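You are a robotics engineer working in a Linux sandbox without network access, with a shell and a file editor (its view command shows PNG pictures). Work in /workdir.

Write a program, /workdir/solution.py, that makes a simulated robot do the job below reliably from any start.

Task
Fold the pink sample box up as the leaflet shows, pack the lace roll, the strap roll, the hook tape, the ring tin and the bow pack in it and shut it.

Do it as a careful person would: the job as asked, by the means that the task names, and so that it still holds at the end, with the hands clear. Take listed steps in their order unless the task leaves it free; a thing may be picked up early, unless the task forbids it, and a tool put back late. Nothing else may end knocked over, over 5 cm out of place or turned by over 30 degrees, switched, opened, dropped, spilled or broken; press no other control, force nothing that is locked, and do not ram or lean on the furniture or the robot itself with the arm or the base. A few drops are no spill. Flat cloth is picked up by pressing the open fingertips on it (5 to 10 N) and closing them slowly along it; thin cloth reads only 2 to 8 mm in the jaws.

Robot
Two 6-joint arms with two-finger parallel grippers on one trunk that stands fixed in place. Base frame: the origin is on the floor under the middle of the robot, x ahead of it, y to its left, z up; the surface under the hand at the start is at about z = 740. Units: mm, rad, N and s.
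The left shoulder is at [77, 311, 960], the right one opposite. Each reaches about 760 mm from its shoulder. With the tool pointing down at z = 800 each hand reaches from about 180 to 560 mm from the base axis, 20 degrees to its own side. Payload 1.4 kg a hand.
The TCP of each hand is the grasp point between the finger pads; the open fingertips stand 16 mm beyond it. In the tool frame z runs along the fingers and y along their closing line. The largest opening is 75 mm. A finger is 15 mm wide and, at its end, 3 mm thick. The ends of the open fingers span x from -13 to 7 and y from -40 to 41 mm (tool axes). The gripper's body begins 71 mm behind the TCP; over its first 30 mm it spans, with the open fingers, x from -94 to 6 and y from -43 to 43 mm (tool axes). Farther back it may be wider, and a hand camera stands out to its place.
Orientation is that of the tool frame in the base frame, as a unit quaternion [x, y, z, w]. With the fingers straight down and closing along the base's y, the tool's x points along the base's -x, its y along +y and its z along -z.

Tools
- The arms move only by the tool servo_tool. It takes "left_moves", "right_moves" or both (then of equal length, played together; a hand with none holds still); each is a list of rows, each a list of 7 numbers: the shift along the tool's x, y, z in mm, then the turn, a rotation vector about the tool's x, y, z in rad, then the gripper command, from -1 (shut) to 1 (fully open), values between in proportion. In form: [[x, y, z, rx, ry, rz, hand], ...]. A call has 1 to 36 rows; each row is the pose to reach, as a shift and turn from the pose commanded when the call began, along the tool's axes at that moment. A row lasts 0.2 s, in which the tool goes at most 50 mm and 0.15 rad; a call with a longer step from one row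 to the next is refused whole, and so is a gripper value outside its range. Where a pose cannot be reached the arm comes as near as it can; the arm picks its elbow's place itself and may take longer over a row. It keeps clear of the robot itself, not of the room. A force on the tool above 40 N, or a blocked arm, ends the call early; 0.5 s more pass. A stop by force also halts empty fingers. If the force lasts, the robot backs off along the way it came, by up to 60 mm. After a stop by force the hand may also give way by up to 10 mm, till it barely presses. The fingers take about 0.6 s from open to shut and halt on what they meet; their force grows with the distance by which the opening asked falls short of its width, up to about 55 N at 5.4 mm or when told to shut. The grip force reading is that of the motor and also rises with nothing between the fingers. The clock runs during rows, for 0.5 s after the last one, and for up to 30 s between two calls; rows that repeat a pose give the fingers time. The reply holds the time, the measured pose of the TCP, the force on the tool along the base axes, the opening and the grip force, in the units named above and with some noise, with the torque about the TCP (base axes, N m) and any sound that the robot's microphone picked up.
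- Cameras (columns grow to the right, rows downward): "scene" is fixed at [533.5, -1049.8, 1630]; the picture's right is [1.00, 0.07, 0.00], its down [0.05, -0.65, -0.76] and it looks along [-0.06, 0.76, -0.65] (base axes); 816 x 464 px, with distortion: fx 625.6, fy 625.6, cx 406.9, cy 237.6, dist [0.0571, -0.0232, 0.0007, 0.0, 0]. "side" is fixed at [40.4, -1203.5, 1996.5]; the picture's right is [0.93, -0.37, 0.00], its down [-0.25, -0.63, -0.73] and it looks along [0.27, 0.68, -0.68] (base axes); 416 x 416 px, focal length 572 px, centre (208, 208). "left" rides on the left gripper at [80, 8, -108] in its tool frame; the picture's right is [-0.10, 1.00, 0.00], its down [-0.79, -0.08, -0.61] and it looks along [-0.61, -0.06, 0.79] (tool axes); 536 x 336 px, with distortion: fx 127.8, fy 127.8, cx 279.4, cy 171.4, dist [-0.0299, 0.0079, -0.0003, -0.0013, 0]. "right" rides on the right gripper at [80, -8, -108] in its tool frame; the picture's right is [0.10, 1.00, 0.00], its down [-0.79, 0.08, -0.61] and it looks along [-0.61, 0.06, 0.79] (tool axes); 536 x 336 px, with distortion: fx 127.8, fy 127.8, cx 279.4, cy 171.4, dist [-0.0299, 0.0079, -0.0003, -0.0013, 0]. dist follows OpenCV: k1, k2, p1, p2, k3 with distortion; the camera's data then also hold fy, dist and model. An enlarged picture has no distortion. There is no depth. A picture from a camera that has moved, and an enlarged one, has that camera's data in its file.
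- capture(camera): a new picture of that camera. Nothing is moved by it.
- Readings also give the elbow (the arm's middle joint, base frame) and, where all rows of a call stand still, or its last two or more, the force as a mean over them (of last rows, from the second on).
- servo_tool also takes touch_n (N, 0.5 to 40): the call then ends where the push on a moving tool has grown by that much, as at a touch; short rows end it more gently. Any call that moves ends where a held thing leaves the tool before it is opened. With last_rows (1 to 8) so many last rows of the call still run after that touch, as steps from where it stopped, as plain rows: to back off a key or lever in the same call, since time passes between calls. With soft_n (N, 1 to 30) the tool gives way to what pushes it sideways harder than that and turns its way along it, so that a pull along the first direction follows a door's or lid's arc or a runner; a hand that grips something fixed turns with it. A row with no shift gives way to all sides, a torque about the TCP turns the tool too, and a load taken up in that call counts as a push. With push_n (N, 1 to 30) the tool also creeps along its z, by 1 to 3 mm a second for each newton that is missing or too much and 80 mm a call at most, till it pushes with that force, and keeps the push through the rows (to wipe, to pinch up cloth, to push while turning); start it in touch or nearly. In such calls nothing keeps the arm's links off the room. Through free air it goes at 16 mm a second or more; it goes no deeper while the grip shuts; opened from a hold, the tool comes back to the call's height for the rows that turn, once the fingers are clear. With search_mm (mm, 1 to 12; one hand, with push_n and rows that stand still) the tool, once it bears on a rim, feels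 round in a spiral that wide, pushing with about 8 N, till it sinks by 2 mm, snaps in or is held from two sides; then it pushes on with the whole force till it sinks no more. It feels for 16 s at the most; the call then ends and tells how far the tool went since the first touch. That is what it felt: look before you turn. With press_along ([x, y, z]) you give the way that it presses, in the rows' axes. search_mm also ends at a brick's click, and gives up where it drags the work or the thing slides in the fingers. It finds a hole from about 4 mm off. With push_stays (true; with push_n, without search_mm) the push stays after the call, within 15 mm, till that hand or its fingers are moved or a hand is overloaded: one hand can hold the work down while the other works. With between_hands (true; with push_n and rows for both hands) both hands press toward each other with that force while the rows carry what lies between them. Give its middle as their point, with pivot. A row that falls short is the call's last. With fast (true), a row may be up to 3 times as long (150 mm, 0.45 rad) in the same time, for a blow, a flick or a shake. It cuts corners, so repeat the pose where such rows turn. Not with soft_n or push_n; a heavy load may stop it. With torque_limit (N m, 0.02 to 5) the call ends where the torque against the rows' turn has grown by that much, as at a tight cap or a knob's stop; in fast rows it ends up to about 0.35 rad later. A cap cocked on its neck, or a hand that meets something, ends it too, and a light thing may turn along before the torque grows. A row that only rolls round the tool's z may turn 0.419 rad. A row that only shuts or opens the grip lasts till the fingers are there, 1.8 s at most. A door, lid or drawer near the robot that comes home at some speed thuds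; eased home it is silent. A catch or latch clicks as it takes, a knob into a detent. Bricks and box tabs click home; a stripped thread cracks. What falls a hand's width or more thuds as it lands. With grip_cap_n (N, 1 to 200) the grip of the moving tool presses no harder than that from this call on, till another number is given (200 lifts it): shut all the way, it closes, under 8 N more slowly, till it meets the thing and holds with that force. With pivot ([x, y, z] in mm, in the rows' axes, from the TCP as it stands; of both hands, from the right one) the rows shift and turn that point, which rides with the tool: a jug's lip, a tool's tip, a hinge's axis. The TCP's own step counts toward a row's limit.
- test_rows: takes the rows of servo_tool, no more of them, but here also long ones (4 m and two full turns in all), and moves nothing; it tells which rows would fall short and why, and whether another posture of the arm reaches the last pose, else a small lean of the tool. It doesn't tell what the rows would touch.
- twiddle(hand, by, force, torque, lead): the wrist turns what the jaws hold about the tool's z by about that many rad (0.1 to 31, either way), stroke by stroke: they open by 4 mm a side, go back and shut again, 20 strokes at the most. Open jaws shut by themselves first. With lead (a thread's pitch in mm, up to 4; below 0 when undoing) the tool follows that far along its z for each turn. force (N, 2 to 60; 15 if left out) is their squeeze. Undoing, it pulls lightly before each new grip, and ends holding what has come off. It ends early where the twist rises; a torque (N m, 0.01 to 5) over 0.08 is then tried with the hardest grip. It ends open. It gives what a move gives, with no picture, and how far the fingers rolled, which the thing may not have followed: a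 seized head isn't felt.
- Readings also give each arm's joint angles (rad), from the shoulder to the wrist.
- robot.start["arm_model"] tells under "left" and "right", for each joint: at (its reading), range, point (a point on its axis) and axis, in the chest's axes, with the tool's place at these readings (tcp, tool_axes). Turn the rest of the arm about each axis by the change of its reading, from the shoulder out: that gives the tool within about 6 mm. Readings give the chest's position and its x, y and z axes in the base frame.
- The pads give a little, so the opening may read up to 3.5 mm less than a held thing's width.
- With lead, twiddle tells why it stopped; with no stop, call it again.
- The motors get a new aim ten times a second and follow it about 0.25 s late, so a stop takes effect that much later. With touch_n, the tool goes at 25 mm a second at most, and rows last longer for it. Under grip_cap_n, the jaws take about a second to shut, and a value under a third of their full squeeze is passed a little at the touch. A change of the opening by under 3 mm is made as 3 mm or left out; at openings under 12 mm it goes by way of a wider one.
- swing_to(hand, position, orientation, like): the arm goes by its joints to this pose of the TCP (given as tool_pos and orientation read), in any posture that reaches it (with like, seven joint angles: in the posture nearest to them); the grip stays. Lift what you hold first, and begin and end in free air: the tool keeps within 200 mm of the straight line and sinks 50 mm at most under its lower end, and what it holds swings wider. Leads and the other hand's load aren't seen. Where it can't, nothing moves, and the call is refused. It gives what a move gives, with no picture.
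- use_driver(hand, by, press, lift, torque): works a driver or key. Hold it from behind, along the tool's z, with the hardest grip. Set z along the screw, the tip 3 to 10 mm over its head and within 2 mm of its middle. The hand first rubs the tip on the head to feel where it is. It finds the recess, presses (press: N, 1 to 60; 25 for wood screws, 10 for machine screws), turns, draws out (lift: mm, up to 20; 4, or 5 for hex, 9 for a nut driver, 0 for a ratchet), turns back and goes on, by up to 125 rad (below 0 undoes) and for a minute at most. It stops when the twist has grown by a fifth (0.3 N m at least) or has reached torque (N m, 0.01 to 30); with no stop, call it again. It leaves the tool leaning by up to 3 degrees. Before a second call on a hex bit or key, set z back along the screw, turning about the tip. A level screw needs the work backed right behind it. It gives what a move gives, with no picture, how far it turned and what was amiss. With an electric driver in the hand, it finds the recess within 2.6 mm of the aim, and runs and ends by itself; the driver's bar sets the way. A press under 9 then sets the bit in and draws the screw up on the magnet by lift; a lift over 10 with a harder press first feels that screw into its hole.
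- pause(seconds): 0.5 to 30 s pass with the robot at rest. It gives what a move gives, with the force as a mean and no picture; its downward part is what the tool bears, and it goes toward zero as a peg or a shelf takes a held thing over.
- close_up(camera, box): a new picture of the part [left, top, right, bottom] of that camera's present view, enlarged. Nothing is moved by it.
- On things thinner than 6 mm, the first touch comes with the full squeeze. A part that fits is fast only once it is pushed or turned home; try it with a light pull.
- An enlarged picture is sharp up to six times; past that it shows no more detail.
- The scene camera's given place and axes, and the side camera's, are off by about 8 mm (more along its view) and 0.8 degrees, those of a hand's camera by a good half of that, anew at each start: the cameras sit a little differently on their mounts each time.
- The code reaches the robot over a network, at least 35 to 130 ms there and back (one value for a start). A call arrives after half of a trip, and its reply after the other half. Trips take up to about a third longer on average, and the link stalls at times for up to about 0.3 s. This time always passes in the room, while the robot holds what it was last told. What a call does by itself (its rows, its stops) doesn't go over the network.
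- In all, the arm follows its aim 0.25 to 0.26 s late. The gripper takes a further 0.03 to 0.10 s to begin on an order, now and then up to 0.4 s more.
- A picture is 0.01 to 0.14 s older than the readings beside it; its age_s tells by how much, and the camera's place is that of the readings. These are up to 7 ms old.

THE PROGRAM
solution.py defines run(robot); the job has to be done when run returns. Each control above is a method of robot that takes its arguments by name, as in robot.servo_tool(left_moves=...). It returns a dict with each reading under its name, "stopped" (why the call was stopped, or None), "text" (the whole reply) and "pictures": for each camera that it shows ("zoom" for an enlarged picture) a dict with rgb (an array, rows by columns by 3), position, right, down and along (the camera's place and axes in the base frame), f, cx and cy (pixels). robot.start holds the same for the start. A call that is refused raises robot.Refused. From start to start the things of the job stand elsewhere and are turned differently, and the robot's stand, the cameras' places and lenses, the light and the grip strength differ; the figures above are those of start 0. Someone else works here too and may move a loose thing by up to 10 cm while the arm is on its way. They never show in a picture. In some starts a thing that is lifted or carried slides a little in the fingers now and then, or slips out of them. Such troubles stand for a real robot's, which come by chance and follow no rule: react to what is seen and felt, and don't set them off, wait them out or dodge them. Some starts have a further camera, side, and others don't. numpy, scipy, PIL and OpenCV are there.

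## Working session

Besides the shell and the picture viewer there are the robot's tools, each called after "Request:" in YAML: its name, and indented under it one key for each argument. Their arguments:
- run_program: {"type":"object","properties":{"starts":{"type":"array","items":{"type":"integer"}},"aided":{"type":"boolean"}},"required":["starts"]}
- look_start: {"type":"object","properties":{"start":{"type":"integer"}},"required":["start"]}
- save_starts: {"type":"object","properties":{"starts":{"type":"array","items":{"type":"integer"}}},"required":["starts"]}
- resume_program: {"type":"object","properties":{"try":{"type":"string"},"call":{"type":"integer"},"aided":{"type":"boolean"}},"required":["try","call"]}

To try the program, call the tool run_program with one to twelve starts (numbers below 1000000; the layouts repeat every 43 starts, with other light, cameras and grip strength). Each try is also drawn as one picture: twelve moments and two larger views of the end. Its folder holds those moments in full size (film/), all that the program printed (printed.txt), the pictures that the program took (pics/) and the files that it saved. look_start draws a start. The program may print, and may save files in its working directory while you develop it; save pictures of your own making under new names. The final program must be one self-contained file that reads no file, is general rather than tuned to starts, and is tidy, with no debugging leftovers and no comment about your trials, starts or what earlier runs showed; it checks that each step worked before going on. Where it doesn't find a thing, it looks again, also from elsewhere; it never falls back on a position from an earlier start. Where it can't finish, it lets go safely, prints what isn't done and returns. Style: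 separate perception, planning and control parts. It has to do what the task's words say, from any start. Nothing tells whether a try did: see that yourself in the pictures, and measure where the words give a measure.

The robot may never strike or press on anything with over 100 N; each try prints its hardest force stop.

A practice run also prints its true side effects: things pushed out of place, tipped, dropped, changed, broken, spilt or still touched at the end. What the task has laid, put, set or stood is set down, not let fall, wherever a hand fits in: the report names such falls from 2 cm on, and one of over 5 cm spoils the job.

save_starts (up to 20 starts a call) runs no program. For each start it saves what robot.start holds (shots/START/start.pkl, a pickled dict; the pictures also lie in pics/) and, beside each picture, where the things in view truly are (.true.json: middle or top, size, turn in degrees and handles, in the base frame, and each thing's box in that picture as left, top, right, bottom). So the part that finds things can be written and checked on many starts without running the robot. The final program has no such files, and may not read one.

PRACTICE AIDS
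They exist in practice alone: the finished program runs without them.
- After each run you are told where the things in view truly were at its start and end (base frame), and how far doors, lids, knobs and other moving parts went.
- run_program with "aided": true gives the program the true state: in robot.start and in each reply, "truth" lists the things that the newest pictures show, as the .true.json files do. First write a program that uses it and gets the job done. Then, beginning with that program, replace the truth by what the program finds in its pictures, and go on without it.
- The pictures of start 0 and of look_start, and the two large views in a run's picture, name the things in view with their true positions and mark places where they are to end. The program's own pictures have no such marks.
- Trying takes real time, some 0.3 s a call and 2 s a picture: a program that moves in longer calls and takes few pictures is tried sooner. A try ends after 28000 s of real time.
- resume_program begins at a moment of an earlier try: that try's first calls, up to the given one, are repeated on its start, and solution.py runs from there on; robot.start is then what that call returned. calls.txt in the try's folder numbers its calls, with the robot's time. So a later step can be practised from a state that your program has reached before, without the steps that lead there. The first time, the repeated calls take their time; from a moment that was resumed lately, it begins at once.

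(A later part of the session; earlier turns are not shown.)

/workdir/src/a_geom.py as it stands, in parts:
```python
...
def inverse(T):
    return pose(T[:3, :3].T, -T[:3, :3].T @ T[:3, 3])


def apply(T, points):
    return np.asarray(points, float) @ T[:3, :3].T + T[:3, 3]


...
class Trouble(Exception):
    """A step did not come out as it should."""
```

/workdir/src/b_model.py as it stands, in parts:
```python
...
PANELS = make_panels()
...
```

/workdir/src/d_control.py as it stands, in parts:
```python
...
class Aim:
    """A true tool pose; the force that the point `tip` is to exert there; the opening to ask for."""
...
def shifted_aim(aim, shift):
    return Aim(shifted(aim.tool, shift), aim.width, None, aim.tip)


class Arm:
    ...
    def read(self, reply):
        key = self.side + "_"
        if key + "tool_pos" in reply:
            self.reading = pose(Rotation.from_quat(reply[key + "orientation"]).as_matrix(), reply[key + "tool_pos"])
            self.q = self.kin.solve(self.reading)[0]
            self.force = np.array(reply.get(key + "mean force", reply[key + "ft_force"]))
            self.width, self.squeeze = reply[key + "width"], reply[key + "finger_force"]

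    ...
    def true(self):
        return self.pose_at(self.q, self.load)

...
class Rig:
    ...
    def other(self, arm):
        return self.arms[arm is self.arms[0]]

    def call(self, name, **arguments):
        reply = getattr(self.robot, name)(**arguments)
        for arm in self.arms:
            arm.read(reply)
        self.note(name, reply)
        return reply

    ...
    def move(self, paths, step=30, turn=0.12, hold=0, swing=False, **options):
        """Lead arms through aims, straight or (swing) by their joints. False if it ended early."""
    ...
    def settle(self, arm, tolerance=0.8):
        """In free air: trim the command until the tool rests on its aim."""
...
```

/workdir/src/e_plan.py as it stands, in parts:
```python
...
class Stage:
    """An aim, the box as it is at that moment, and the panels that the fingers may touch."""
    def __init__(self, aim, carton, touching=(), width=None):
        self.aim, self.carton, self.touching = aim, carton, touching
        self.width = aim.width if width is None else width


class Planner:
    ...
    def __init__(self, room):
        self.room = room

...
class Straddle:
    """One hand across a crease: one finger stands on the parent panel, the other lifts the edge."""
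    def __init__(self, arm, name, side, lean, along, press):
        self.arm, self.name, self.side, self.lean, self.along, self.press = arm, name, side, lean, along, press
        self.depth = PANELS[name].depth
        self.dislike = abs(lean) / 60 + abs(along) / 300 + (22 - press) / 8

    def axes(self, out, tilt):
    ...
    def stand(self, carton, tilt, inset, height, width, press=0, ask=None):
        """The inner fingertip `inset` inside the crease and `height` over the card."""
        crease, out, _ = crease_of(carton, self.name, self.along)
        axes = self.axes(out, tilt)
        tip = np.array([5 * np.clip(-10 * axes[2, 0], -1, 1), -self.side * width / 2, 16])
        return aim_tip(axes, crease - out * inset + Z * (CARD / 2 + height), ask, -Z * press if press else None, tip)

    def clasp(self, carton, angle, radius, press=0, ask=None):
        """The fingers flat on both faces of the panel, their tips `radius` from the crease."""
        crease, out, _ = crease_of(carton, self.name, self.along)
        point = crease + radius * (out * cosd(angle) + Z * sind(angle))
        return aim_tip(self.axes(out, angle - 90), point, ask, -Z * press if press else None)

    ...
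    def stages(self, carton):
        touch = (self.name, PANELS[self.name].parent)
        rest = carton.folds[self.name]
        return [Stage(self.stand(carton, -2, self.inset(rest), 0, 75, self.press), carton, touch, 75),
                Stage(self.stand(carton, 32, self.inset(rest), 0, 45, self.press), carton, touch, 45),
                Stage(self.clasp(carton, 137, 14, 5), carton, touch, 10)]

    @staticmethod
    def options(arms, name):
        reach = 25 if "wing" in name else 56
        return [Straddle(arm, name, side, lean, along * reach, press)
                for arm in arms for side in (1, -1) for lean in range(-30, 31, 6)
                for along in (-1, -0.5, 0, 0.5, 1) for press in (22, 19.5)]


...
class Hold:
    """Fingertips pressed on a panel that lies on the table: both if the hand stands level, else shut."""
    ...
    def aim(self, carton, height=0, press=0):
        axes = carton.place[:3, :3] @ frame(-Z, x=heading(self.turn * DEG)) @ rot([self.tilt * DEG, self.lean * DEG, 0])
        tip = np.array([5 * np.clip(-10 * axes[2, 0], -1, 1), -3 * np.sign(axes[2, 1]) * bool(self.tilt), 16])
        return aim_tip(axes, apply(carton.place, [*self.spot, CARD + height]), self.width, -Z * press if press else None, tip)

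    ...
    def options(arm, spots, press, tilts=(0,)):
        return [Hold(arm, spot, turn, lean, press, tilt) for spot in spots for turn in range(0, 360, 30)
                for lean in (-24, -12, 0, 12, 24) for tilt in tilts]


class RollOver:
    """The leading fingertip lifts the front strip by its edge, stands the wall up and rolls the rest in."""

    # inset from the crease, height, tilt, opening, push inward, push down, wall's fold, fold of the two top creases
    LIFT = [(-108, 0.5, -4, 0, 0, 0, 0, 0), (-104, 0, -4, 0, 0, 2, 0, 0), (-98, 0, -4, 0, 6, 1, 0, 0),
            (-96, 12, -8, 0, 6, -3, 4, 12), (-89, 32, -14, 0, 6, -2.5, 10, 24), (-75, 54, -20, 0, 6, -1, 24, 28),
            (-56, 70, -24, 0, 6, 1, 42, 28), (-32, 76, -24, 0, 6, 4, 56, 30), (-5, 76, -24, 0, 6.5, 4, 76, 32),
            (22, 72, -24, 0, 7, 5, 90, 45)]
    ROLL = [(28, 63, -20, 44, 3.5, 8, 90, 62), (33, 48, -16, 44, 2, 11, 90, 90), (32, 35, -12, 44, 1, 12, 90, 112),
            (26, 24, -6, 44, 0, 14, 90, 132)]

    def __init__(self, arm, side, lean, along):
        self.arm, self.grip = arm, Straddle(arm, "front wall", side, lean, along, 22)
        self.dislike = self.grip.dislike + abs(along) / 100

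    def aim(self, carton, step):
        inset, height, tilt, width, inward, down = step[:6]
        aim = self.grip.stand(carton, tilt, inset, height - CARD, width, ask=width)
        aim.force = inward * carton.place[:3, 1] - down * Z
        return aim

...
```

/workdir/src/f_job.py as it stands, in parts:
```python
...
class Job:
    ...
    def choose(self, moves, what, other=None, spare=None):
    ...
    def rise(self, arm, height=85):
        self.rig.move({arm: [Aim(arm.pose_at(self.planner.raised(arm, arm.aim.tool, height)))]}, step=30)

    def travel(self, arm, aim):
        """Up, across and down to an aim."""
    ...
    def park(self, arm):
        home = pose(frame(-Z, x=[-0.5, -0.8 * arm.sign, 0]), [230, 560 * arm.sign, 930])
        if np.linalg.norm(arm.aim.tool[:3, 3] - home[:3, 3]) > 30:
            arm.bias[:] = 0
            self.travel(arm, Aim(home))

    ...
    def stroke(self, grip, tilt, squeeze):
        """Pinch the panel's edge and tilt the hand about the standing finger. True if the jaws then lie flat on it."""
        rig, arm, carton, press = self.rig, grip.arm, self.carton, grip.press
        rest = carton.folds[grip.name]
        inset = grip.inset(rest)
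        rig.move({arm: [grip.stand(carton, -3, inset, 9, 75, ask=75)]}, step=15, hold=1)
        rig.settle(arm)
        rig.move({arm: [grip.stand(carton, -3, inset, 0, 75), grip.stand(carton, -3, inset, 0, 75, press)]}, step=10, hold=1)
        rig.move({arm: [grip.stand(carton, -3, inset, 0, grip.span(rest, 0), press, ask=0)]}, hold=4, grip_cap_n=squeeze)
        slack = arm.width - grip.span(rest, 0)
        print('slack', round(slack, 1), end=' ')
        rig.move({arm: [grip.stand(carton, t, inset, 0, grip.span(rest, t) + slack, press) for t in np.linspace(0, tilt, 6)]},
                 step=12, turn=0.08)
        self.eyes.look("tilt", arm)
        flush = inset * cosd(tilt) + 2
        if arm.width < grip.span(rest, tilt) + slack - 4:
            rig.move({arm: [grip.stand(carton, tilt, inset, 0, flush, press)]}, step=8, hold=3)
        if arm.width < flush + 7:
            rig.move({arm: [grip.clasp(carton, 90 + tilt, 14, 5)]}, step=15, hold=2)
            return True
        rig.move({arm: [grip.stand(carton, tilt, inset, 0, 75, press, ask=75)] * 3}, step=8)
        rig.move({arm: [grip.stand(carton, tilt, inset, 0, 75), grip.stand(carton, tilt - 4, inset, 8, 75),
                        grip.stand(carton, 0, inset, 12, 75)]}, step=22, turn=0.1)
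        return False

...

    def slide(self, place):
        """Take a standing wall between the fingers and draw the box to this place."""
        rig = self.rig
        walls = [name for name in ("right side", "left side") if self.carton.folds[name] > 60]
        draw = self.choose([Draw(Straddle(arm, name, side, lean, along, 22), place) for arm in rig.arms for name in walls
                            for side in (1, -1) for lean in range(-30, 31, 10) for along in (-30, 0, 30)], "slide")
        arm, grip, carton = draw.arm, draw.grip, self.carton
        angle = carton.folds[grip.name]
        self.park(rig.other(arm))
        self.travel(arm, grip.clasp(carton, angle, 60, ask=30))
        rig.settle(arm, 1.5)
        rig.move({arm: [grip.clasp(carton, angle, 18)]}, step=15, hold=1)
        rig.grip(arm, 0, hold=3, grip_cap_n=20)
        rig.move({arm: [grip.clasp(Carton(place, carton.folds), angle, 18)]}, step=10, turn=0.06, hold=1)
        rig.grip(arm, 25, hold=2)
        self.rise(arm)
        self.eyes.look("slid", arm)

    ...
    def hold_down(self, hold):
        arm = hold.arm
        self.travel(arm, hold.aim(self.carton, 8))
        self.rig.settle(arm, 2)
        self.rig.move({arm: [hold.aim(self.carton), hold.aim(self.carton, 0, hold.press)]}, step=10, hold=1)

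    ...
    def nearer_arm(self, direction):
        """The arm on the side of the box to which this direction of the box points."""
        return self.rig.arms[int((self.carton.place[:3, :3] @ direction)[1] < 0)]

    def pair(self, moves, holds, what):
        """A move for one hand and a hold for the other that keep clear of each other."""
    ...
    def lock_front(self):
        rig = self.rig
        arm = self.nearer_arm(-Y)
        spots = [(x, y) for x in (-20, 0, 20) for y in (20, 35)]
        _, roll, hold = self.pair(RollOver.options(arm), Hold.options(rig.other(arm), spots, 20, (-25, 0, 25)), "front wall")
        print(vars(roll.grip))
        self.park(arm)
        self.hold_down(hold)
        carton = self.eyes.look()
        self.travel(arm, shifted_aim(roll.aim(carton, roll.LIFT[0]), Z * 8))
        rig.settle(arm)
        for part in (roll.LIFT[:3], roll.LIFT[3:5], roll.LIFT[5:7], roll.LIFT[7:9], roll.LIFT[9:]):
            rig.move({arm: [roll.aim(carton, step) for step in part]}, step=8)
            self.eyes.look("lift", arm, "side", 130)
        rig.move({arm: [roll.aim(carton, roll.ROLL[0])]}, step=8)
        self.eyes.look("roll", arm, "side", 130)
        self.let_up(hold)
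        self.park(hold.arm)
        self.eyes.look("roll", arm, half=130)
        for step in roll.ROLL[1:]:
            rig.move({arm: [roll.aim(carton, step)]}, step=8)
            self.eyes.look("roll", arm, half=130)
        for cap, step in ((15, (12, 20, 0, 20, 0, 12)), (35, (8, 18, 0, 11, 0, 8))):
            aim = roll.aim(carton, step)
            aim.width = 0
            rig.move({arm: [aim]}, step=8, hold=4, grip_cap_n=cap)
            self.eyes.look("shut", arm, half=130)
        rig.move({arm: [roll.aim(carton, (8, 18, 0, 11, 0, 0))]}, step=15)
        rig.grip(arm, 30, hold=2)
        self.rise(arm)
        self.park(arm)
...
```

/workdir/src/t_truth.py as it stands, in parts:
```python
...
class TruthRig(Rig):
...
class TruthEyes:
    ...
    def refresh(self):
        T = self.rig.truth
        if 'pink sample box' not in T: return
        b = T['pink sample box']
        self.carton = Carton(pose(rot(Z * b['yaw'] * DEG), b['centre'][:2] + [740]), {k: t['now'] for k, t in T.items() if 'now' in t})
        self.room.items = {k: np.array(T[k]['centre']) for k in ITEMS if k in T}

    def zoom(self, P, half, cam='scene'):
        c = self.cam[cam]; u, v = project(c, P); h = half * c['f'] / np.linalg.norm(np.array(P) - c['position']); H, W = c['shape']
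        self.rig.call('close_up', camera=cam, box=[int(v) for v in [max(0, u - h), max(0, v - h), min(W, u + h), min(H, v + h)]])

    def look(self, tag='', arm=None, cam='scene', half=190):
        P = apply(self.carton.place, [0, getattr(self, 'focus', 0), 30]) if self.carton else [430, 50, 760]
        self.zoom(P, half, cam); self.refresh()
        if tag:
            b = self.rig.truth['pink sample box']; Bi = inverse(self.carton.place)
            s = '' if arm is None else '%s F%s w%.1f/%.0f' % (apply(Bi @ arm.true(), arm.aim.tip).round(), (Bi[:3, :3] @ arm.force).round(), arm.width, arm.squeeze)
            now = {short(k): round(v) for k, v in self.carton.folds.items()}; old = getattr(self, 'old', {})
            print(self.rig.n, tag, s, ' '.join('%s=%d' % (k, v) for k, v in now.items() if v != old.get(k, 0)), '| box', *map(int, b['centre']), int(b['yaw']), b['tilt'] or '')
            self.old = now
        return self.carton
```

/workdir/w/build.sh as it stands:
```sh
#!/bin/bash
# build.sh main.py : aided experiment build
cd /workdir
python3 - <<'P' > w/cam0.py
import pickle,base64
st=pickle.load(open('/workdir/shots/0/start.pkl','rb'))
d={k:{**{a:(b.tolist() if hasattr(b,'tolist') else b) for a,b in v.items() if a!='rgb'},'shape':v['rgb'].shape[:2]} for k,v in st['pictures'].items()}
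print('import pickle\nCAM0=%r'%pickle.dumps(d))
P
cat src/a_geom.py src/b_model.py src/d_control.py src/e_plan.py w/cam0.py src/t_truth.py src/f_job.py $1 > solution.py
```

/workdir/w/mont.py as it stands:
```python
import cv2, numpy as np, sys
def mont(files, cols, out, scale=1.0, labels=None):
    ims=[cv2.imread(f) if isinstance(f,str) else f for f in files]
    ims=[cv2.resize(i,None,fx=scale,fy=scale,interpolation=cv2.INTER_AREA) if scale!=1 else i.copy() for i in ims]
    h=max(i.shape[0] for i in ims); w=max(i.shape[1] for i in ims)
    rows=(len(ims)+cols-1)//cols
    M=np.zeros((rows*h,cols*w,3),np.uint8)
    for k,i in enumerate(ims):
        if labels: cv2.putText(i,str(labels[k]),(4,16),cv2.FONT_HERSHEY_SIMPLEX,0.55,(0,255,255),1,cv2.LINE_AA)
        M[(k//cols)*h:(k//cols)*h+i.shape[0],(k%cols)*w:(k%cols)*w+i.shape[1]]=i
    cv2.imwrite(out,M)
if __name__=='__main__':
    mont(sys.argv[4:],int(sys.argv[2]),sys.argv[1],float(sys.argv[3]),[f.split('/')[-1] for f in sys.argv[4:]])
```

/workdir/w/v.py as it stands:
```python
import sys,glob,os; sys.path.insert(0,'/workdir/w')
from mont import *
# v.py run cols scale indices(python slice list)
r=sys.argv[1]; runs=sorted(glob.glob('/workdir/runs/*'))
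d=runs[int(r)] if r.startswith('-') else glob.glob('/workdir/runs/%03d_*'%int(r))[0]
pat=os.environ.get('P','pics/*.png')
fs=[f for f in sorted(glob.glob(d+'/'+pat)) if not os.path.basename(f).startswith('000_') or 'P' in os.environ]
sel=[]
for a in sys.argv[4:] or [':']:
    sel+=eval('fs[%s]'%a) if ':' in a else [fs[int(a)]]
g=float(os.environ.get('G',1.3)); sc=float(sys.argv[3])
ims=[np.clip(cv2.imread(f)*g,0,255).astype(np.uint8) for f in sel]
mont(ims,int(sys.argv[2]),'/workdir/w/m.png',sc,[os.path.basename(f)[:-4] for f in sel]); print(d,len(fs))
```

View /workdir/w/m.png

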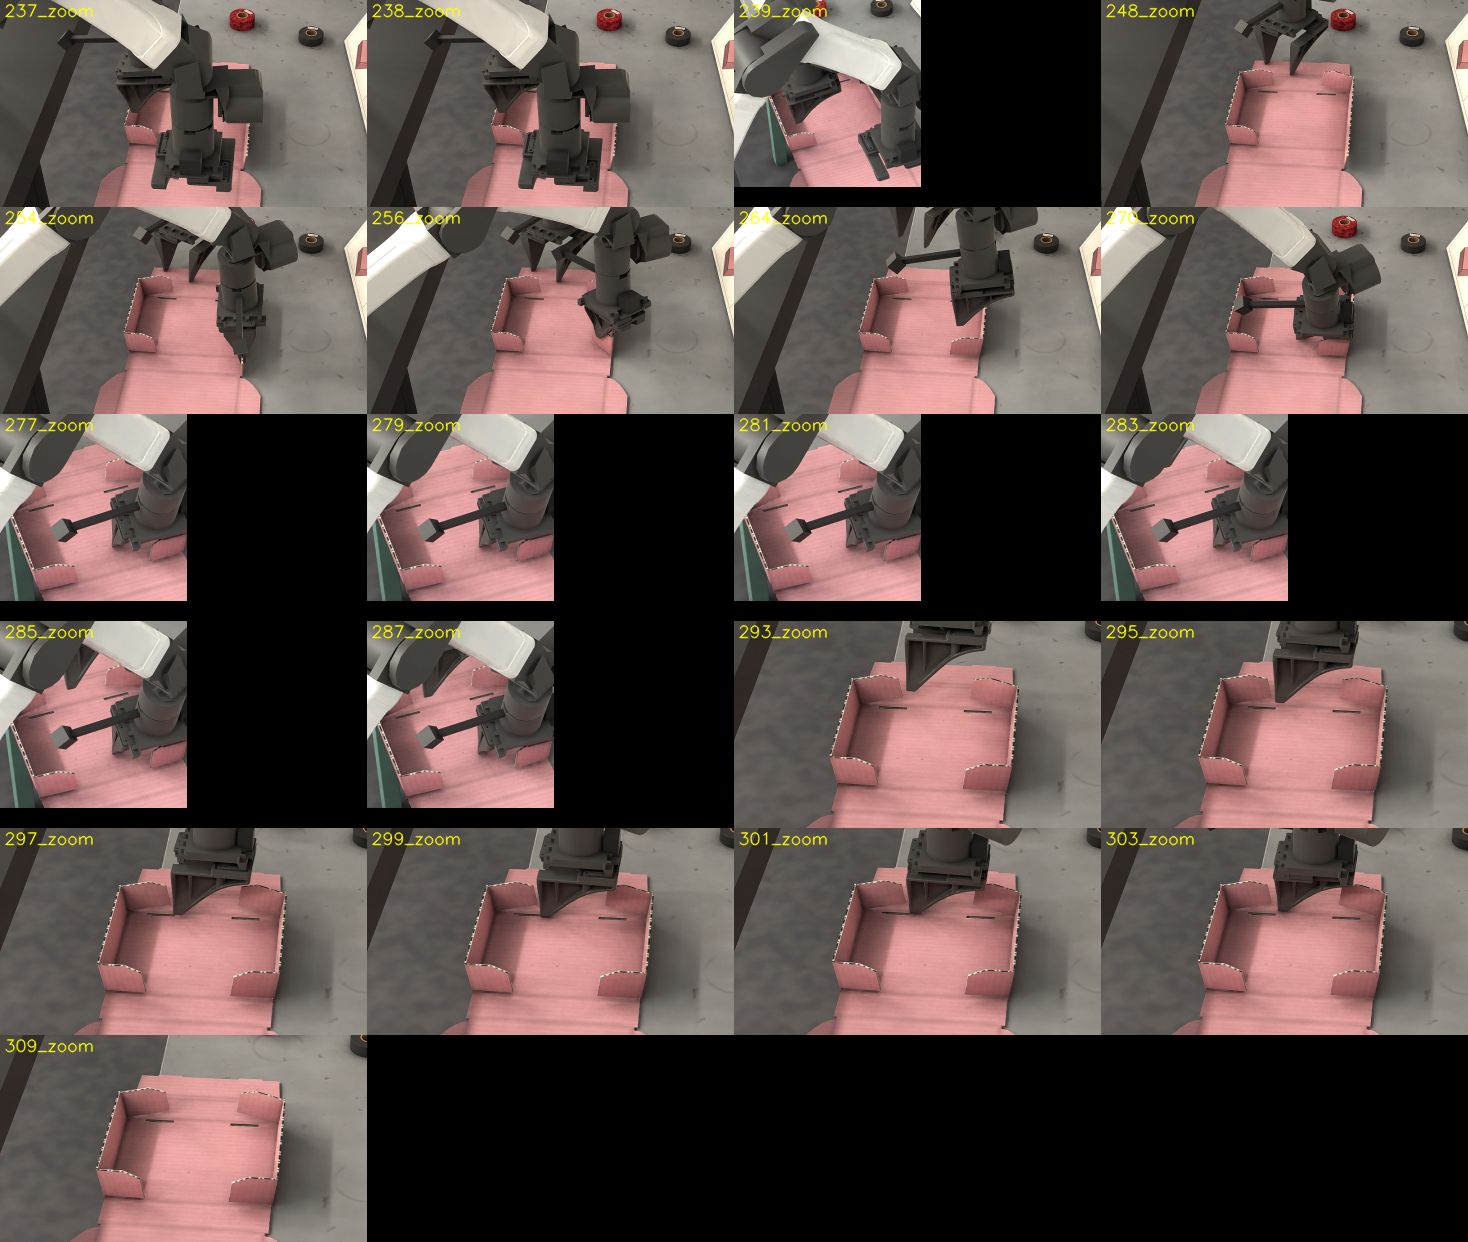

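```bash
cd /workdir; sed -n 218,226p runs/032_start0/calls.txt; cat > w/x2.py <<'E'
def run(robot):
    rig=TruthRig(robot); job=Job(rig,TruthEyes(rig)); job.eyes.look(); job.eyes.look(cam='side')
    for k,v in {'left front ear':78,'left side':82,'right side':82,'right front ear':82,'left back ear':81,'right back ear':81}.items(): rig.truth.setdefault(k,{'now':v})
    job.eyes.refresh()
    arm = job.nearer_arm(-Y)
    spots = [(x, y) for x in (-20, 0, 20) for y in (20, 35)]
    _, roll, hold = job.pair(RollOver.options(arm), Hold.options(rig.other(arm), spots, 20, (-25, 0, 25)), "front wall")
    job.park(arm); job.hold_down(hold)
    carton = job.eyes.look()
    job.travel(arm, shifted_aim(roll.aim(carton, roll.LIFT[0]), Z * 8))
    def rep(tag,pic=False):
        if pic:
            rig.call('close_up',camera=arm.side,box=[200,120,360,260])
            job.eyes.refresh()
        Bi=inverse(carton.place); T=Bi@arm.true(); f=job.eyes.carton.folds
        print(rig.n,tag,apply(T,arm.aim.tip).round(1),'tilt %.1f'%np.degrees(np.arctan2(-T[1,2],-T[2,2])),(Bi[:3,:3]@arm.force).round(1),[f[k] for k in ('front wall','wall top','inner wall')] if pic else '')
    for push,tilt in ((6,-4),(9,-20)):
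        rig.move({arm:[roll.aim(carton,(-112,10,tilt,0,0,0))]},step=15,hold=1)
        rig.settle(arm); rep('free',True)
        rig.move({arm:[roll.aim(carton,(-112,0,tilt,0,0,3))]},step=8,hold=1); rep('down')
        rig.move({arm:[roll.aim(carton,(-96,0,tilt,0,push,1))]},step=8,hold=1); rep('edge',True)
        for h,up in ((0,0),(1,1),(3,1),(6,1.5),(12,2),(20,2)):
            rig.move({arm:[roll.aim(carton,(-96+h*h/190,h,tilt,0,push,-up))]},step=3,hold=1); rep('h%d'%h,h in(3,6,20))
        rig.move({arm:[roll.aim(carton,(-100,25,tilt,0,0,0)),roll.aim(carton,(-125,25,tilt,0,0,0))]},step=15,hold=1); rep('off',True)
E
w/build.sh w/x2.py
```

```text
218 403.3 s servo_tool
219 404.3 s servo_tool
220 405.4 s servo_tool
221 406.7 s servo_tool
222 406.7 s close_up
223 413.8 s servo_tool
224 414.8 s servo_tool
225 416.2 s servo_tool
226 417.5 s servo_tool
```

Request:
resume_program:
  try: "032_start0"
  call: 222
  aided: true

```text
start 0: the program ran to its end; ended at 460 s after 48 calls; force stops 0; side effects: trim box is still touched; picture: runs/033_start0/film.png
truly, at the start (base frame, mm): pink sample box middle [466.0, 69.0, 741.0], turned -167.0 degrees; lace roll middle [466.0, 343.0, 752.0], turned 137.0 degrees; pink sample box inside top [467.0, 67.0, 743.0], turned -167.0 degrees; strap roll middle [613.0, 293.0, 749.0], turned 169.0 degrees; hook tape middle [696.0, -281.0, 754.0], turned 41.0 degrees; ring tin middle [546.0, -323.0, 750.0], turned -33.0 degrees; bow pack middle [530.0, -407.0, 751.0], turned -65.0 degrees; pink sample box right lid wing middle [400.0, -158.0, 741.0], turned to 0.0 degrees (shut 90.0, open 0.0); pink sample box right back ear middle [368.0, -60.0, 741.0], turned to 0.0 degrees (shut 90.0, open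 0.0); pink sample box lid middle [511.0, -130.0, 741.0], turned to 0.0 degrees (shut 90.0, open 0.0); pink sample box lid flap middle [532.0, -222.0, 741.0], turned to 0.0 degrees (shut 90.0, open 0.0); pink sample box back wall middle [489.0, -33.0, 741.0], turned to -0.0 degrees (shut 90.0, open 0.0); pink sample box right side middle [345.0, 41.0, 741.0], turned to 0.0 degrees (shut 90.0, open 0.0); pink sample box inner wall middle [432.0, 220.0, 741.0], turned to 0.0 degrees (shut 90.0, open 0.0); pink sample box left lid wing middle [623.0, -107.0, 741.0], turned to 0.0 degrees (shut 90.0, open 0.0); pink sample box wall top middle [438.0, 196.0, 741.0], turned to -0.0 degrees (shut 90.0, open 0.0)
truly, at the end (base frame, mm): pink sample box middle [390.0, 17.0, 741.0], turned 180.0 degrees; lace roll middle [466.0, 343.0, 752.0], turned 137.0 degrees; pink sample box inside top [390.0, 15.0, 743.0], turned 180.0 degrees; strap roll middle [613.0, 293.0, 749.0], turned 169.0 degrees; hook tape middle [696.0, -281.0, 754.0], turned 41.0 degrees; ring tin middle [546.0, -323.0, 750.0], turned -33.0 degrees; bow pack middle [530.0, -407.0, 751.0], turned -65.0 degrees; pink sample box back wall middle [389.0, -87.0, 742.0], turned to 0.0 degrees (shut 90.0, open 0.0); pink sample box inner wall middle [391.0, 173.0, 742.0], turned to 1.0 degrees (shut 90.0, open 0.0); pink sample box left back ear middle [469.0, -66.0, 767.0], turned to 81.3 degrees (shut 90.0, open 0.0); pink sample box wall top middle [391.0, 147.0, 742.0], turned to 0.8 degrees (shut 90.0, open 0.0); pink sample box left side middle [494.0, 16.0, 764.0], turned to 81.6 degrees (shut 90.0, open 0.0); pink sample box right back ear middle [309.0, -65.0, 767.0], turned to 80.6 degrees (shut 90.0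, open 0.0); pink sample box front wall middle [390.0, 121.0, 741.0], turned to -0.0 degrees (shut 90.0, open 0.0); pink sample box right side middle [285.0, 18.0, 764.0], turned to 82.4 degrees (shut 90.0, open 0.0); pink sample box left front ear middle [467.0, 101.0, 768.0], turned to 77.6 degrees (shut 90.0, open 0.0)
truly, parts that move: pink sample box right lid wing turns from 90 (shut) to 0 (open) degrees: 0 at the start, 0 to 0 on the way, 0 at the end; pink sample box right back ear turns from 90 (shut) to 0 (open) degrees: 0 at the start, 0 to 80.6 on the way, 80.6 at the end; pink sample box lid turns from 90 (shut) to 0 (open) degrees: 0 at the start, 0 to 1.1 on the way, -0 at the end; pink sample box lid flap turns from 90 (shut) to 0 (open) degrees: 0 at the start, 0 to 0 on the way, 0 at the end; pink sample box back wall turns from 90 (shut) to 0 (open) degrees: -0 at the start, -1.4 to 0.4 on the way, 0 at the end; pink sample box right side turns from 90 (shut) to 0 (open) degrees: 0 at the start, 0 to 82.4 on the way, 82.4 at the end; pink sample box inner wall turns from 90 (shut) to 0 (open) degrees: 0 at the start, 0 to 2.8 on the way, 1 at the end; pink sample box left lid wing turns from 90 (shut) to 0 (open) degrees: 0 at the start, 0 to 0.1 on the way, 0.1 at the end
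plan front wall 1.5 left {'grip': <<run_path>.Straddle object at 0x7f1ca0693850>}
plan front wall 1.5 right {'spot': (-20, 35), 'turn': 0, 'lean': 0, 'tilt': -25, 'press': 20, 'width': 0}
15 free [  19.8 -193.7   10.3] tilt -3.9 [ 3.9 -0.5  0.9] [0.1, -0.1, 0.1]
16 down [  20.3 -195.3    0.3] tilt -3.5 [ 2.4 -0.8  3.8] 
18 edge [  18.8 -178.1    0.7] tilt -4.3 [ 5.9 -9.8  5.7] [0.0, -0.1, 0.0]
19 h0 [  18.7 -178.4    1.6] tilt -4.3 [ 0.4 -6.3 -0.2] 
20 h1 [  19.1 -178.2    3. ] tilt -4.3 [-1.9 -5.6 -0.8] 
22 h3 [  18.8 -178.2    4.7] tilt -4.3 [-1.3 -6.  -1.4] [1.7, 0.7, 0.5]
24 h6 [  19.  -178.2    7.8] tilt -4.3 [-0.3 -6.3 -0.9] [2.7, 1.5, 1.2]
25 h12 [  19.  -177.1   14.8] tilt -4.3 [ 0.4 -5.5 -0.5] 
27 h20 [  15.5 -147.7   28.1] tilt -10.0 [ 0.  -0.3 -1.4] [-0.0, 0.8, 1.0]
29 off [  19.1 -207.6   25. ] tilt -3.9 [-3.4  0.2 -1.3] [-0.0, 0.8, 1.0]
34 free [  20.4 -193.5    9.6] tilt -19.8 [ 1.  -0.7 -0.9] [-0.0, 0.8, 1.0]
35 down [  20.1 -195.     0.8] tilt -19.3 [1.2 0.  4.9] 
37 edge [  18.  -141.3   13. ] tilt -28.2 [ 0.  -0.8 -0.5] [-0.0, 0.8, 1.0]
38 h0 [  20.  -140.2   14.3] tilt -28.5 [ 0.7 -1.   0.5] 
39 h1 [  18.5 -139.    16.9] tilt -28.8 [ 0.3 -1.2 -0.5] 
41 h3 [  18.6 -138.8   17.7] tilt -28.8 [-0.3 -1.1 -1.7] [-0.0, 0.8, 1.0]
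43 h6 [  17.8 -137.9   23.1] tilt -29.2 [ 1.2 -0.9 -0.3] [-0.0, 0.8, 1.0]
44 h12 [  18.5 -137.5   29.3] tilt -29.2 [-0.9 -0.8 -0.6] 
46 h20 [  17.3 -136.4   37.5] tilt -29.3 [ 0.1 -1.  -1. ] [-0.0, 0.8, 1.0]
48 off [  18.7 -206.3   26. ] tilt -19.9 [-1.2  0.5 -0.7] [-0.0, 0.8, 1.0]
```

```bash
cd /workdir; python3 - <<'E'
import re
p='src/e_plan.py'; s=open(p).read()
s=s.replace('''        self.depth = PANELS[name].depth
        self.dislike = abs(lean) / 60 + abs(along) / 300 + (22 - press) / 8
''','''        self.panels = (name, "inner wall") if name == "wall top" else (name,)
        self.depth = sum(PANELS[panel].depth for panel in self.panels)
        self.dislike = abs(lean) / 60 + abs(along) / 300 + (22 - press) / 8

    def rest(self, carton):
        return sum(carton.folds[panel] for panel in self.panels)
''')
s=s.replace('''        touch = (self.name, PANELS[self.name].parent)
        rest = carton.folds[self.name]
        return [Stage(self.stand(carton, -2, self.inset(rest), 0, 75, self.press), carton, touch, 75),
                Stage(self.stand(carton, 32, self.inset(rest), 0, 45, self.press), carton, touch, 45),
                Stage(self.clasp(carton, 137, 14, 5), carton, touch, 10)]
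''','''        touch = self.panels + (PANELS[self.name].parent,)
        rest = self.rest(carton)
        return [Stage(self.stand(carton, -2, self.inset(rest), 0, 75, self.press), carton, touch, 75),
                Stage(self.stand(carton, 32, self.inset(rest), 0, 45, self.press), carton, touch, 45),
                Stage(self.clasp(carton, 137, 14, 5), carton, touch, 10)][:4 - len(self.panels)]
''')
s=s.replace('reach = 25 if "wing" in name else 56','reach = 25 if "wing" in name or name == "wall top" else 56')
a=s.index('    LIFT = ['); b=s.index('    ROLL = [')
s=s[:a]+'''    LIFT = [(-108, 4, -25, 0, 0, 0, 0, 25), (-95, 3, -25, 0, 0, 0, 0, 25), (-81, 3, -25, 0, 3, 0, 0, 28),
            (-76, 13, -25, 0, 4, -1.5, 4, 36), (-68, 24, -25, 0, 4, -2, 10, 40), (-48, 46, -25, 0, 4.5, -1.5, 30, 45),
            (-33, 57, -25, 0, 4.5, 0, 45, 45), (-18, 63, -25, 0, 4.5, 1, 60, 45), (0, 65, -25, 0, 5, 2.5, 75, 45),
            (20, 63, -24, 0, 6, 5, 90, 50)]
'''+s[b:]
s=s.replace('(28, 63, -20, 44, 3.5, 8, 90, 62), (33, 48','(27, 59, -20, 44, 4, 8, 90, 62), (31, 48')
open(p,'w').write(s)
p='src/f_job.py'; s=open(p).read()
s=s.replace('''        rest = carton.folds[grip.name]
        inset = grip.inset(rest)''','''        rest = grip.rest(carton)
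        inset = grip.inset(rest)''')
s=s.replace('''        if arm.width < flush + 7:''','''        if arm.width < flush + 7 and len(grip.panels) == 1:''')
s=s.replace('''    def slide(self, place):''','''    def curl_strip(self):
        """Bend the front strip's edge up so far that a finger gets under it."""
        rig = self.rig
        grip = self.choose(Straddle.options(rig.arms, "wall top"), "front strip")
        arm = grip.arm
        self.park(rig.other(arm))
        self.travel(arm, grip.stand(self.carton, -3, grip.inset(grip.rest(self.carton)), 30, 75, ask=75))
        for attempt in range(4):
            self.stroke(grip, 28 if attempt == 0 else 32, 11)
            self.eyes.look("free", arm, "side", 130)
            if grip.rest(self.carton) > 20:
                return
        raise Trouble("the front strip would not come up")

    def slide(self, place):''')
open(p,'w').write(s)
p='src/t_truth.py'; s=open(p).read()
s=s.replace('''        self.zoom(P, half, cam); self.refresh()
''','''        self.zoom(P, half, cam)
        if arm is not None and getattr(self, 'hand', False): self.rig.call('close_up', camera=arm.side, box=[160, 70, 400, 280])
        self.refresh()
''')
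open(p,'w').write(s)
E
cat > w/x1.py <<'E'
def run(robot):
    rig=TruthRig(robot); job=Job(rig,TruthEyes(rig)); job.eyes.look(); job.eyes.look(cam='side')
    for k,v in {'left front ear':78,'left side':82,'right side':82,'right front ear':82,'left back ear':81,'right back ear':81}.items(): rig.truth.setdefault(k,{'now':v})
    job.eyes.refresh(); job.eyes.hand=True
    job.curl_strip()
    job.lock_front()
E
w/build.sh w/x1.py; cat w/mock.py | head -60
```

```text
import sys,pickle,json,runpy,numpy as np,glob,time
from scipy.spatial.transform import Rotation as Rot
class Mock:
    class Refused(Exception): pass
    def __init__(s,n,ns,edit=None):
        s.start=pickle.load(open('/workdir/shots/%d/start.pkl'%n,'rb')); s.ns=ns
        th={}
        for f in glob.glob('/workdir/shots/%d/pics/*.true.json'%n):
            for t in json.load(open(f))['things']: th[t['name']]=t
        for k,v in (edit or {}).items():
            if k=='box': th['pink sample box'].update(centre=[v[0],v[1],741],yaw=v[2])
            else:
                for p in ns['PANELS']:
                    if ns['short'](p)==k: th['pink sample box '+p]=dict(name='pink sample box '+p,now=v)
        s.start['truth']=list(th.values()); s.r={k:v for k,v in s.start.items() if k not in('pictures','arm_model')}; s.c=0
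    def servo_tool(s,**k):
        for side in ('left','right'):
            rows=k.get(side+'_moves')
            if not rows: continue
            assert len(rows)<=36; a=np.array([[0]*7]+rows); assert abs(a[:,6]).max()<=1
            assert np.linalg.norm(np.diff(a[:,:3],axis=0),axis=1).max()<=50,'step'
            assert (Rot.from_rotvec(a[:-1,3:6]).inv()*Rot.from_rotvec(a[1:,3:6])).magnitude().max()<=0.15,'turn'
            R=Rot.from_quat(s.r[side+'_orientation']); r=rows[-1]
            s.r[side+'_tool_pos']=list(np.array(s.r[side+'_tool_pos'])+R.apply(r[:3])); R=R*Rot.from_rotvec(r[3:6]); s.r[side+'_orientation']=list(R.as_quat())
            if 'grip_cap_n' in k: s.c+=1
            s.r[side+'_width']=(r[6]+1)*37.5 if r[6]>-1 or 'grip_cap_n' not in k else 62
        return dict(s.r,stopped=None,text='time_s')
    def test_rows(s,**k): return dict(text='time_s',stopped=None)
    def pause(s,**k): return dict(s.r,stopped=None,text='time_s')
    def close_up(s,camera,box): return dict(pictures={'zoom':s.start['pictures'][camera]},text='',stopped=None,truth=s.r['truth'])
    def capture(s,camera): return dict(pictures={camera:s.start['pictures'][camera]},text='',stopped=None)
if __name__=='__main__':
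    ns=runpy.run_path('/workdir/solution.py'); t=time.time()
    ns['run'](Mock(int(sys.argv[1]),ns,eval('dict(%s)'%(sys.argv[2] if len(sys.argv)>2 else ''))));print('cpu',time.time()-t)
```

Request:
resume_program:
  try: "032_start0"
  call: 222
  aided: true

```text
start 0: the program ran to its end; ended at 530 s after 102 calls; force stops 0; side effects: trim box is still touched; trim box front is still touched; trim box inner is still touched; picture: runs/034_start0/film.png
truly, at the start (base frame, mm): pink sample box middle [466.0, 69.0, 741.0], turned -167.0 degrees; lace roll middle [466.0, 343.0, 752.0], turned 137.0 degrees; pink sample box inside top [467.0, 67.0, 743.0], turned -167.0 degrees; strap roll middle [613.0, 293.0, 749.0], turned 169.0 degrees; hook tape middle [696.0, -281.0, 754.0], turned 41.0 degrees; ring tin middle [546.0, -323.0, 750.0], turned -33.0 degrees; bow pack middle [530.0, -407.0, 751.0], turned -65.0 degrees; pink sample box right lid wing middle [400.0, -158.0, 741.0], turned to 0.0 degrees (shut 90.0, open 0.0); pink sample box right back ear middle [368.0, -60.0, 741.0], turned to 0.0 degrees (shut 90.0, open 0.0); pink sample box lid middle [511.0, -130.0, 741.0], turned to 0.0 degrees (shut 90.0, open 0.0); pink sample box lid flap middle [532.0, -222.0, 741.0], turned to 0.0 degrees (shut 90.0, open 0.0); pink sample box back wall middle [489.0, -33.0, 741.0], turned to -0.0 degrees (shut 90.0, open 0.0); pink sample box right side middle [345.0, 41.0, 741.0], turned to 0.0 degrees (shut 90.0, open 0.0); pink sample box inner wall middle [432.0, 220.0, 741.0], turned to 0.0 degrees (shut 90.0, open 0.0); pink sample box left lid wing middle [623.0, -107.0, 741.0], turned to 0.0 degrees (shut 90.0, open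 0.0); pink sample box wall top middle [438.0, 196.0, 741.0], turned to -0.0 degrees (shut 90.0, open 0.0)
truly, at the end (base frame, mm): pink sample box middle [288.0, 528.0, 908.0], turned -122.0 degrees; lace roll middle [466.0, 343.0, 752.0], turned 137.0 degrees; pink sample box inside top [290.0, 527.0, 910.0], turned -122.0 degrees; strap roll middle [613.0, 293.0, 749.0], turned 169.0 degrees; hook tape middle [696.0, -281.0, 754.0], turned 41.0 degrees; ring tin middle [546.0, -323.0, 750.0], turned -33.0 degrees; bow pack middle [530.0, -407.0, 751.0], turned -65.0 degrees; pink sample box front wall middle [218.0, 572.0, 932.0], turned to 85.2 degrees (shut 90.0, open 0.0); pink sample box inner wall middle [233.0, 563.0, 946.0], turned to 112.7 degrees (shut 90.0, open 0.0); pink sample box wall top middle [217.0, 572.0, 958.0], turned to 22.5 degrees (shut 90.0, open 0.0); pink sample box right front ear middle [183.0, 507.0, 932.0], turned to 89.1 degrees (shut 90.0, open 0.0); pink sample box left front ear middle [261.0, 632.0, 934.0], turned to 89.1 degrees (shut 90.0, open 0.0); pink sample box right side middle [234.0, 441.0, 929.0], turned to 88.0 degrees (shut 90.0, open 0.0); pink sample box left side middle [343.0, 614.0, 933.0], turned to 88.0 degrees (shut 90.0, open 0.0); pink sample box right back ear middle [317.0, 418.0, 929.0], turned to 79.7 degrees (shut 90.0, open 0.0); pink sample box left back ear middle [399.0, 549.0, 931.0], turned to 80.4 degrees (shut 90.0, open 0.0)
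truly, parts that move: pink sample box right lid wing turns from 90 (shut) to 0 (open) degrees: 0 at the start, 0 to 0 on the way, 0 at the end; pink sample box right back ear turns from 90 (shut) to 0 (open) degrees: 0 at the start, 0 to 80.6 on the way, 79.7 at the end; pink sample box lid turns from 90 (shut) to 0 (open) degrees: 0 at the start, 0 to 0 on the way, -0 at the end; pink sample box lid flap turns from 90 (shut) to 0 (open) degrees: 0 at the start, 0 to 0 on the way, 0 at the end; pink sample box back wall turns from 90 (shut) to 0 (open) degrees: -0 at the start, -0.1 to -0 on the way, 0 at the end; pink sample box right side turns from 90 (shut) to 0 (open) degrees: 0 at the start, 0 to 90.5 on the way, 88 at the end; pink sample box inner wall turns from 90 (shut) to 0 (open) degrees: 0 at the start, -1.1 to 112.7 on the way, 112.7 at the end; pink sample box left lid wing turns from 90 (shut) to 0 (open) degrees: 0 at the start, 0 to 0 on the way, 0 at the end
plan front strip left {'side': 1, 'lean': 0, 'along': 0, 'press': 22, 'panels': ('wall top', 'inner wall')} {}
slack -2.0 13 tilt [   1. -111.    4.] F[ 3. -3. 24.] w58.6/8 rs=82 rfe=82 rbe=80 ls=82 lfe=78 lbe=81 wt=27 iw=14 | box 389 18 742 179 
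18 free [  -0. -109.   16.] F[-5.  2. -2.] w74.5/0 lfe=76 wt=10 iw=-1 | box 390 17 742 179 
slack -1.0 27 tilt [   3. -108.    5.] F[-3.  2. 22.] w58.0/7 rfe=81 wt=44 iw=13 | box 390 19 742 179 
32 free [   1. -108.   15.] F[ 4. -1.  1.] w75.0/0 wt=20 iw=-1 | box 390 16 742 179 
slack -2.1 38 tilt [   1. -111.    4.] F[-3.  2. 21.] w51.3/7 wt=56 iw=11 | box 390 15 742 179 
43 free [   0. -111.   15.] F[-1.  1.  0.] w74.8/0 lfe=72 lbe=80 wt=27 iw=0 | box 390 10 742 179 
plan front wall 1.5 left {'grip': <<run_path>.Straddle object at 0x7f48099ef9d0>}
plan front wall 1.5 right {'spot': (0, 35), 'turn': 330, 'lean': 12, 'tilt': -25, 'press': 20, 'width': 0}
{'arm': <<run_path>.Arm object at 0x7f4809948ec0>, 'name': 'front wall', 'side': 1, 'lean': 0, 'along': 0, 'press': 22, 'panels': ('front wall',), 'depth': np.float64(45.2), 'dislike': 0.0}
59 lift [  -0. -168.    4.] F[-4. -6. -0.] w0.0/12  | box 390 10 741 179 
62 lift [   0. -143.   32.] F[ 5. -5.  2.] w0.0/13 fw=6 wt=55 iw=9 | box 390 10 741 179 
65 lift [   1. -109.   61.] F[-7. -3. -1.] w0.0/13 lfe=75 fw=42 wt=58 | box 390 10 741 179 
68 lift [  1. -72.  67.] F[ 8. -3.  3.] w0.0/13 rs=80 rfe=87 lfe=86 fw=78 wt=52 iw=7 | box 390 10 741 179 
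71 lift [  1. -55.  63.] F[ 3. -6.  3.] w0.0/13 rs=81 rfe=99 lfe=104 fw=92 wt=49 iw=10 | box 390 10 741 179 
74 roll [ -0. -46.  60.] F[-2. -1.  5.] w43.6/1 rs=82 rfe=102 lfe=106 wt=59 iw=12 | box 390 10 741 179 
80 roll [ -0. -46.  59.] F[ 0. -1.  6.] w43.6/1 rs=83 rfe=103 wt=62 | box 390 10 741 179 
83 roll [ -1. -43.  49.] F[ 2. -2. 10.] w43.8/1 rs=86 rfe=102 ls=86 lfe=104 fw=91 wt=67 iw=27 | box 390 10 741 179 
86 roll [  0. -49.  22.] F[0. 1. 6.] w43.8/1 rs=90 rfe=93 ls=90 lfe=92 wt=98 iw=43 | box 390 10 741 179 
89 roll [  1. -37.   5.] F[-1.  2. 10.] w43.8/1 rs=89 rfe=89 ls=89 lfe=89 fw=86 wt=88 iw=37 | box 389 30 741 179 
92 shut [  2. -49.   5.] F[ 3. -3.  6.] w43.6/15 rfe=90 lfe=90 fw=87 wt=87 | box 389 30 742 179 
95 shut [  2. -55.   5.] F[-2. -1.  2.] w42.1/30 rs=88 rfe=89 ls=88 lfe=89 fw=86 wt=81 iw=45 | box 388 29 742 179 
102 done [  5. -69. 173.] F[ 1.  1. -1.] w33.8/31 fw=85 wt=22 iw=113 | box 288 528 908 -122 1
```

```bash
cd /workdir; grep -n NOTE runs/034_start0/printed.txt; python3 w/v.py 34 5 0.36 '-24:'
```

```text
/workdir/runs/034_start0 42
```

View /workdir/w/m.png

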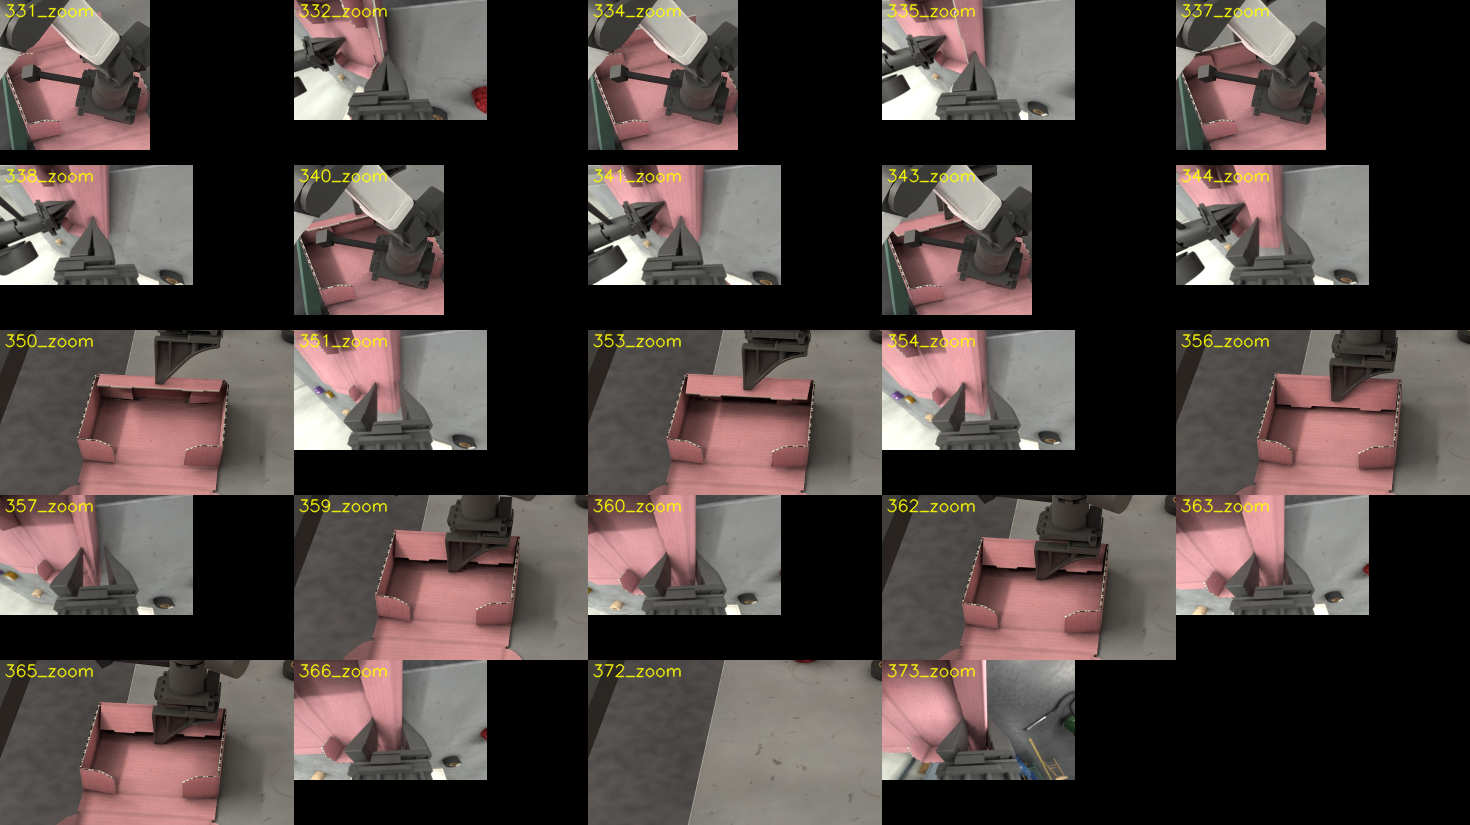

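```bash
cd /workdir; python3 - <<'E'
p='src/e_plan.py'; s=open(p).read()
a=s.index('    ROLL = ['); b=s.index('    def __init__(self, arm, side, lean, along):',a)
s=s[:a]+'''    ROLL = [(24, 58, -20, 44, 1.5, 7, 90, 66), (25, 47, -18, 44, 1, 10, 90, 95), (23, 41, -12, 28, 0, 10, 90, 112),
            (20, 29, -5, 24, 0, 9, 90, 140), (13, 20, 0, 17, 0, 5, 90, 165)]

'''+s[b:]
s=s.replace('(20, 63, -24, 0, 6, 5, 90, 50)]','(18, 62, -24, 0, 5, 4, 90, 52)]')
open(p,'w').write(s)
p='src/f_job.py'; s=open(p).read()
a=s.index('        for cap, step in ((15'); 
s=s[:a]+'''        for cap in (15, 40):
            aim = roll.aim(carton, (8, 16, 0, 11, 0, 3))
            aim.width = 0
            rig.move({arm: [aim]}, step=8, hold=4, grip_cap_n=cap)
            self.eyes.look("shut", arm, half=130)
        rig.move({arm: [Aim(roll.aim(carton, (8, 16, 0, 11, 0, 0)).tool, arm.width + 25)]}, step=15, hold=2)
        self.rise(arm)
        self.eyes.look("up", arm, half=130)
        self.park(arm)
        self.eyes.look("done", arm, half=130)
'''
s=s.replace('''        for part in (roll.LIFT[:3], roll.LIFT[3:5], roll.LIFT[5:7], roll.LIFT[7:9], roll.LIFT[9:]):''','''        for part in (roll.LIFT[:5], roll.LIFT[5:]):''')
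s=s.replace("        print(vars(roll.grip))\n","")
open(p,'w').write(s)
E
cat > w/x1.py <<'E'
def run(robot):
    rig=TruthRig(robot); job=Job(rig,TruthEyes(rig)); job.eyes.look(); job.eyes.look(cam='side')
    for k,v in {'left front ear':78,'left side':82,'right side':82,'right front ear':82,'left back ear':81,'right back ear':81,'wall top':27}.items(): rig.truth.setdefault(k,{'now':v})
    job.eyes.refresh(); job.eyes.hand=True
    job.lock_front()
E
w/build.sh w/x1.py; sed -n 262,267p runs/034_start0/calls.txt
```

```text
262 461.7 s servo_tool
263 464.3 s servo_tool
264 464.3 s close_up
265 464.4 s close_up
266 469.4 s servo_tool
267 472.8 s servo_tool
```

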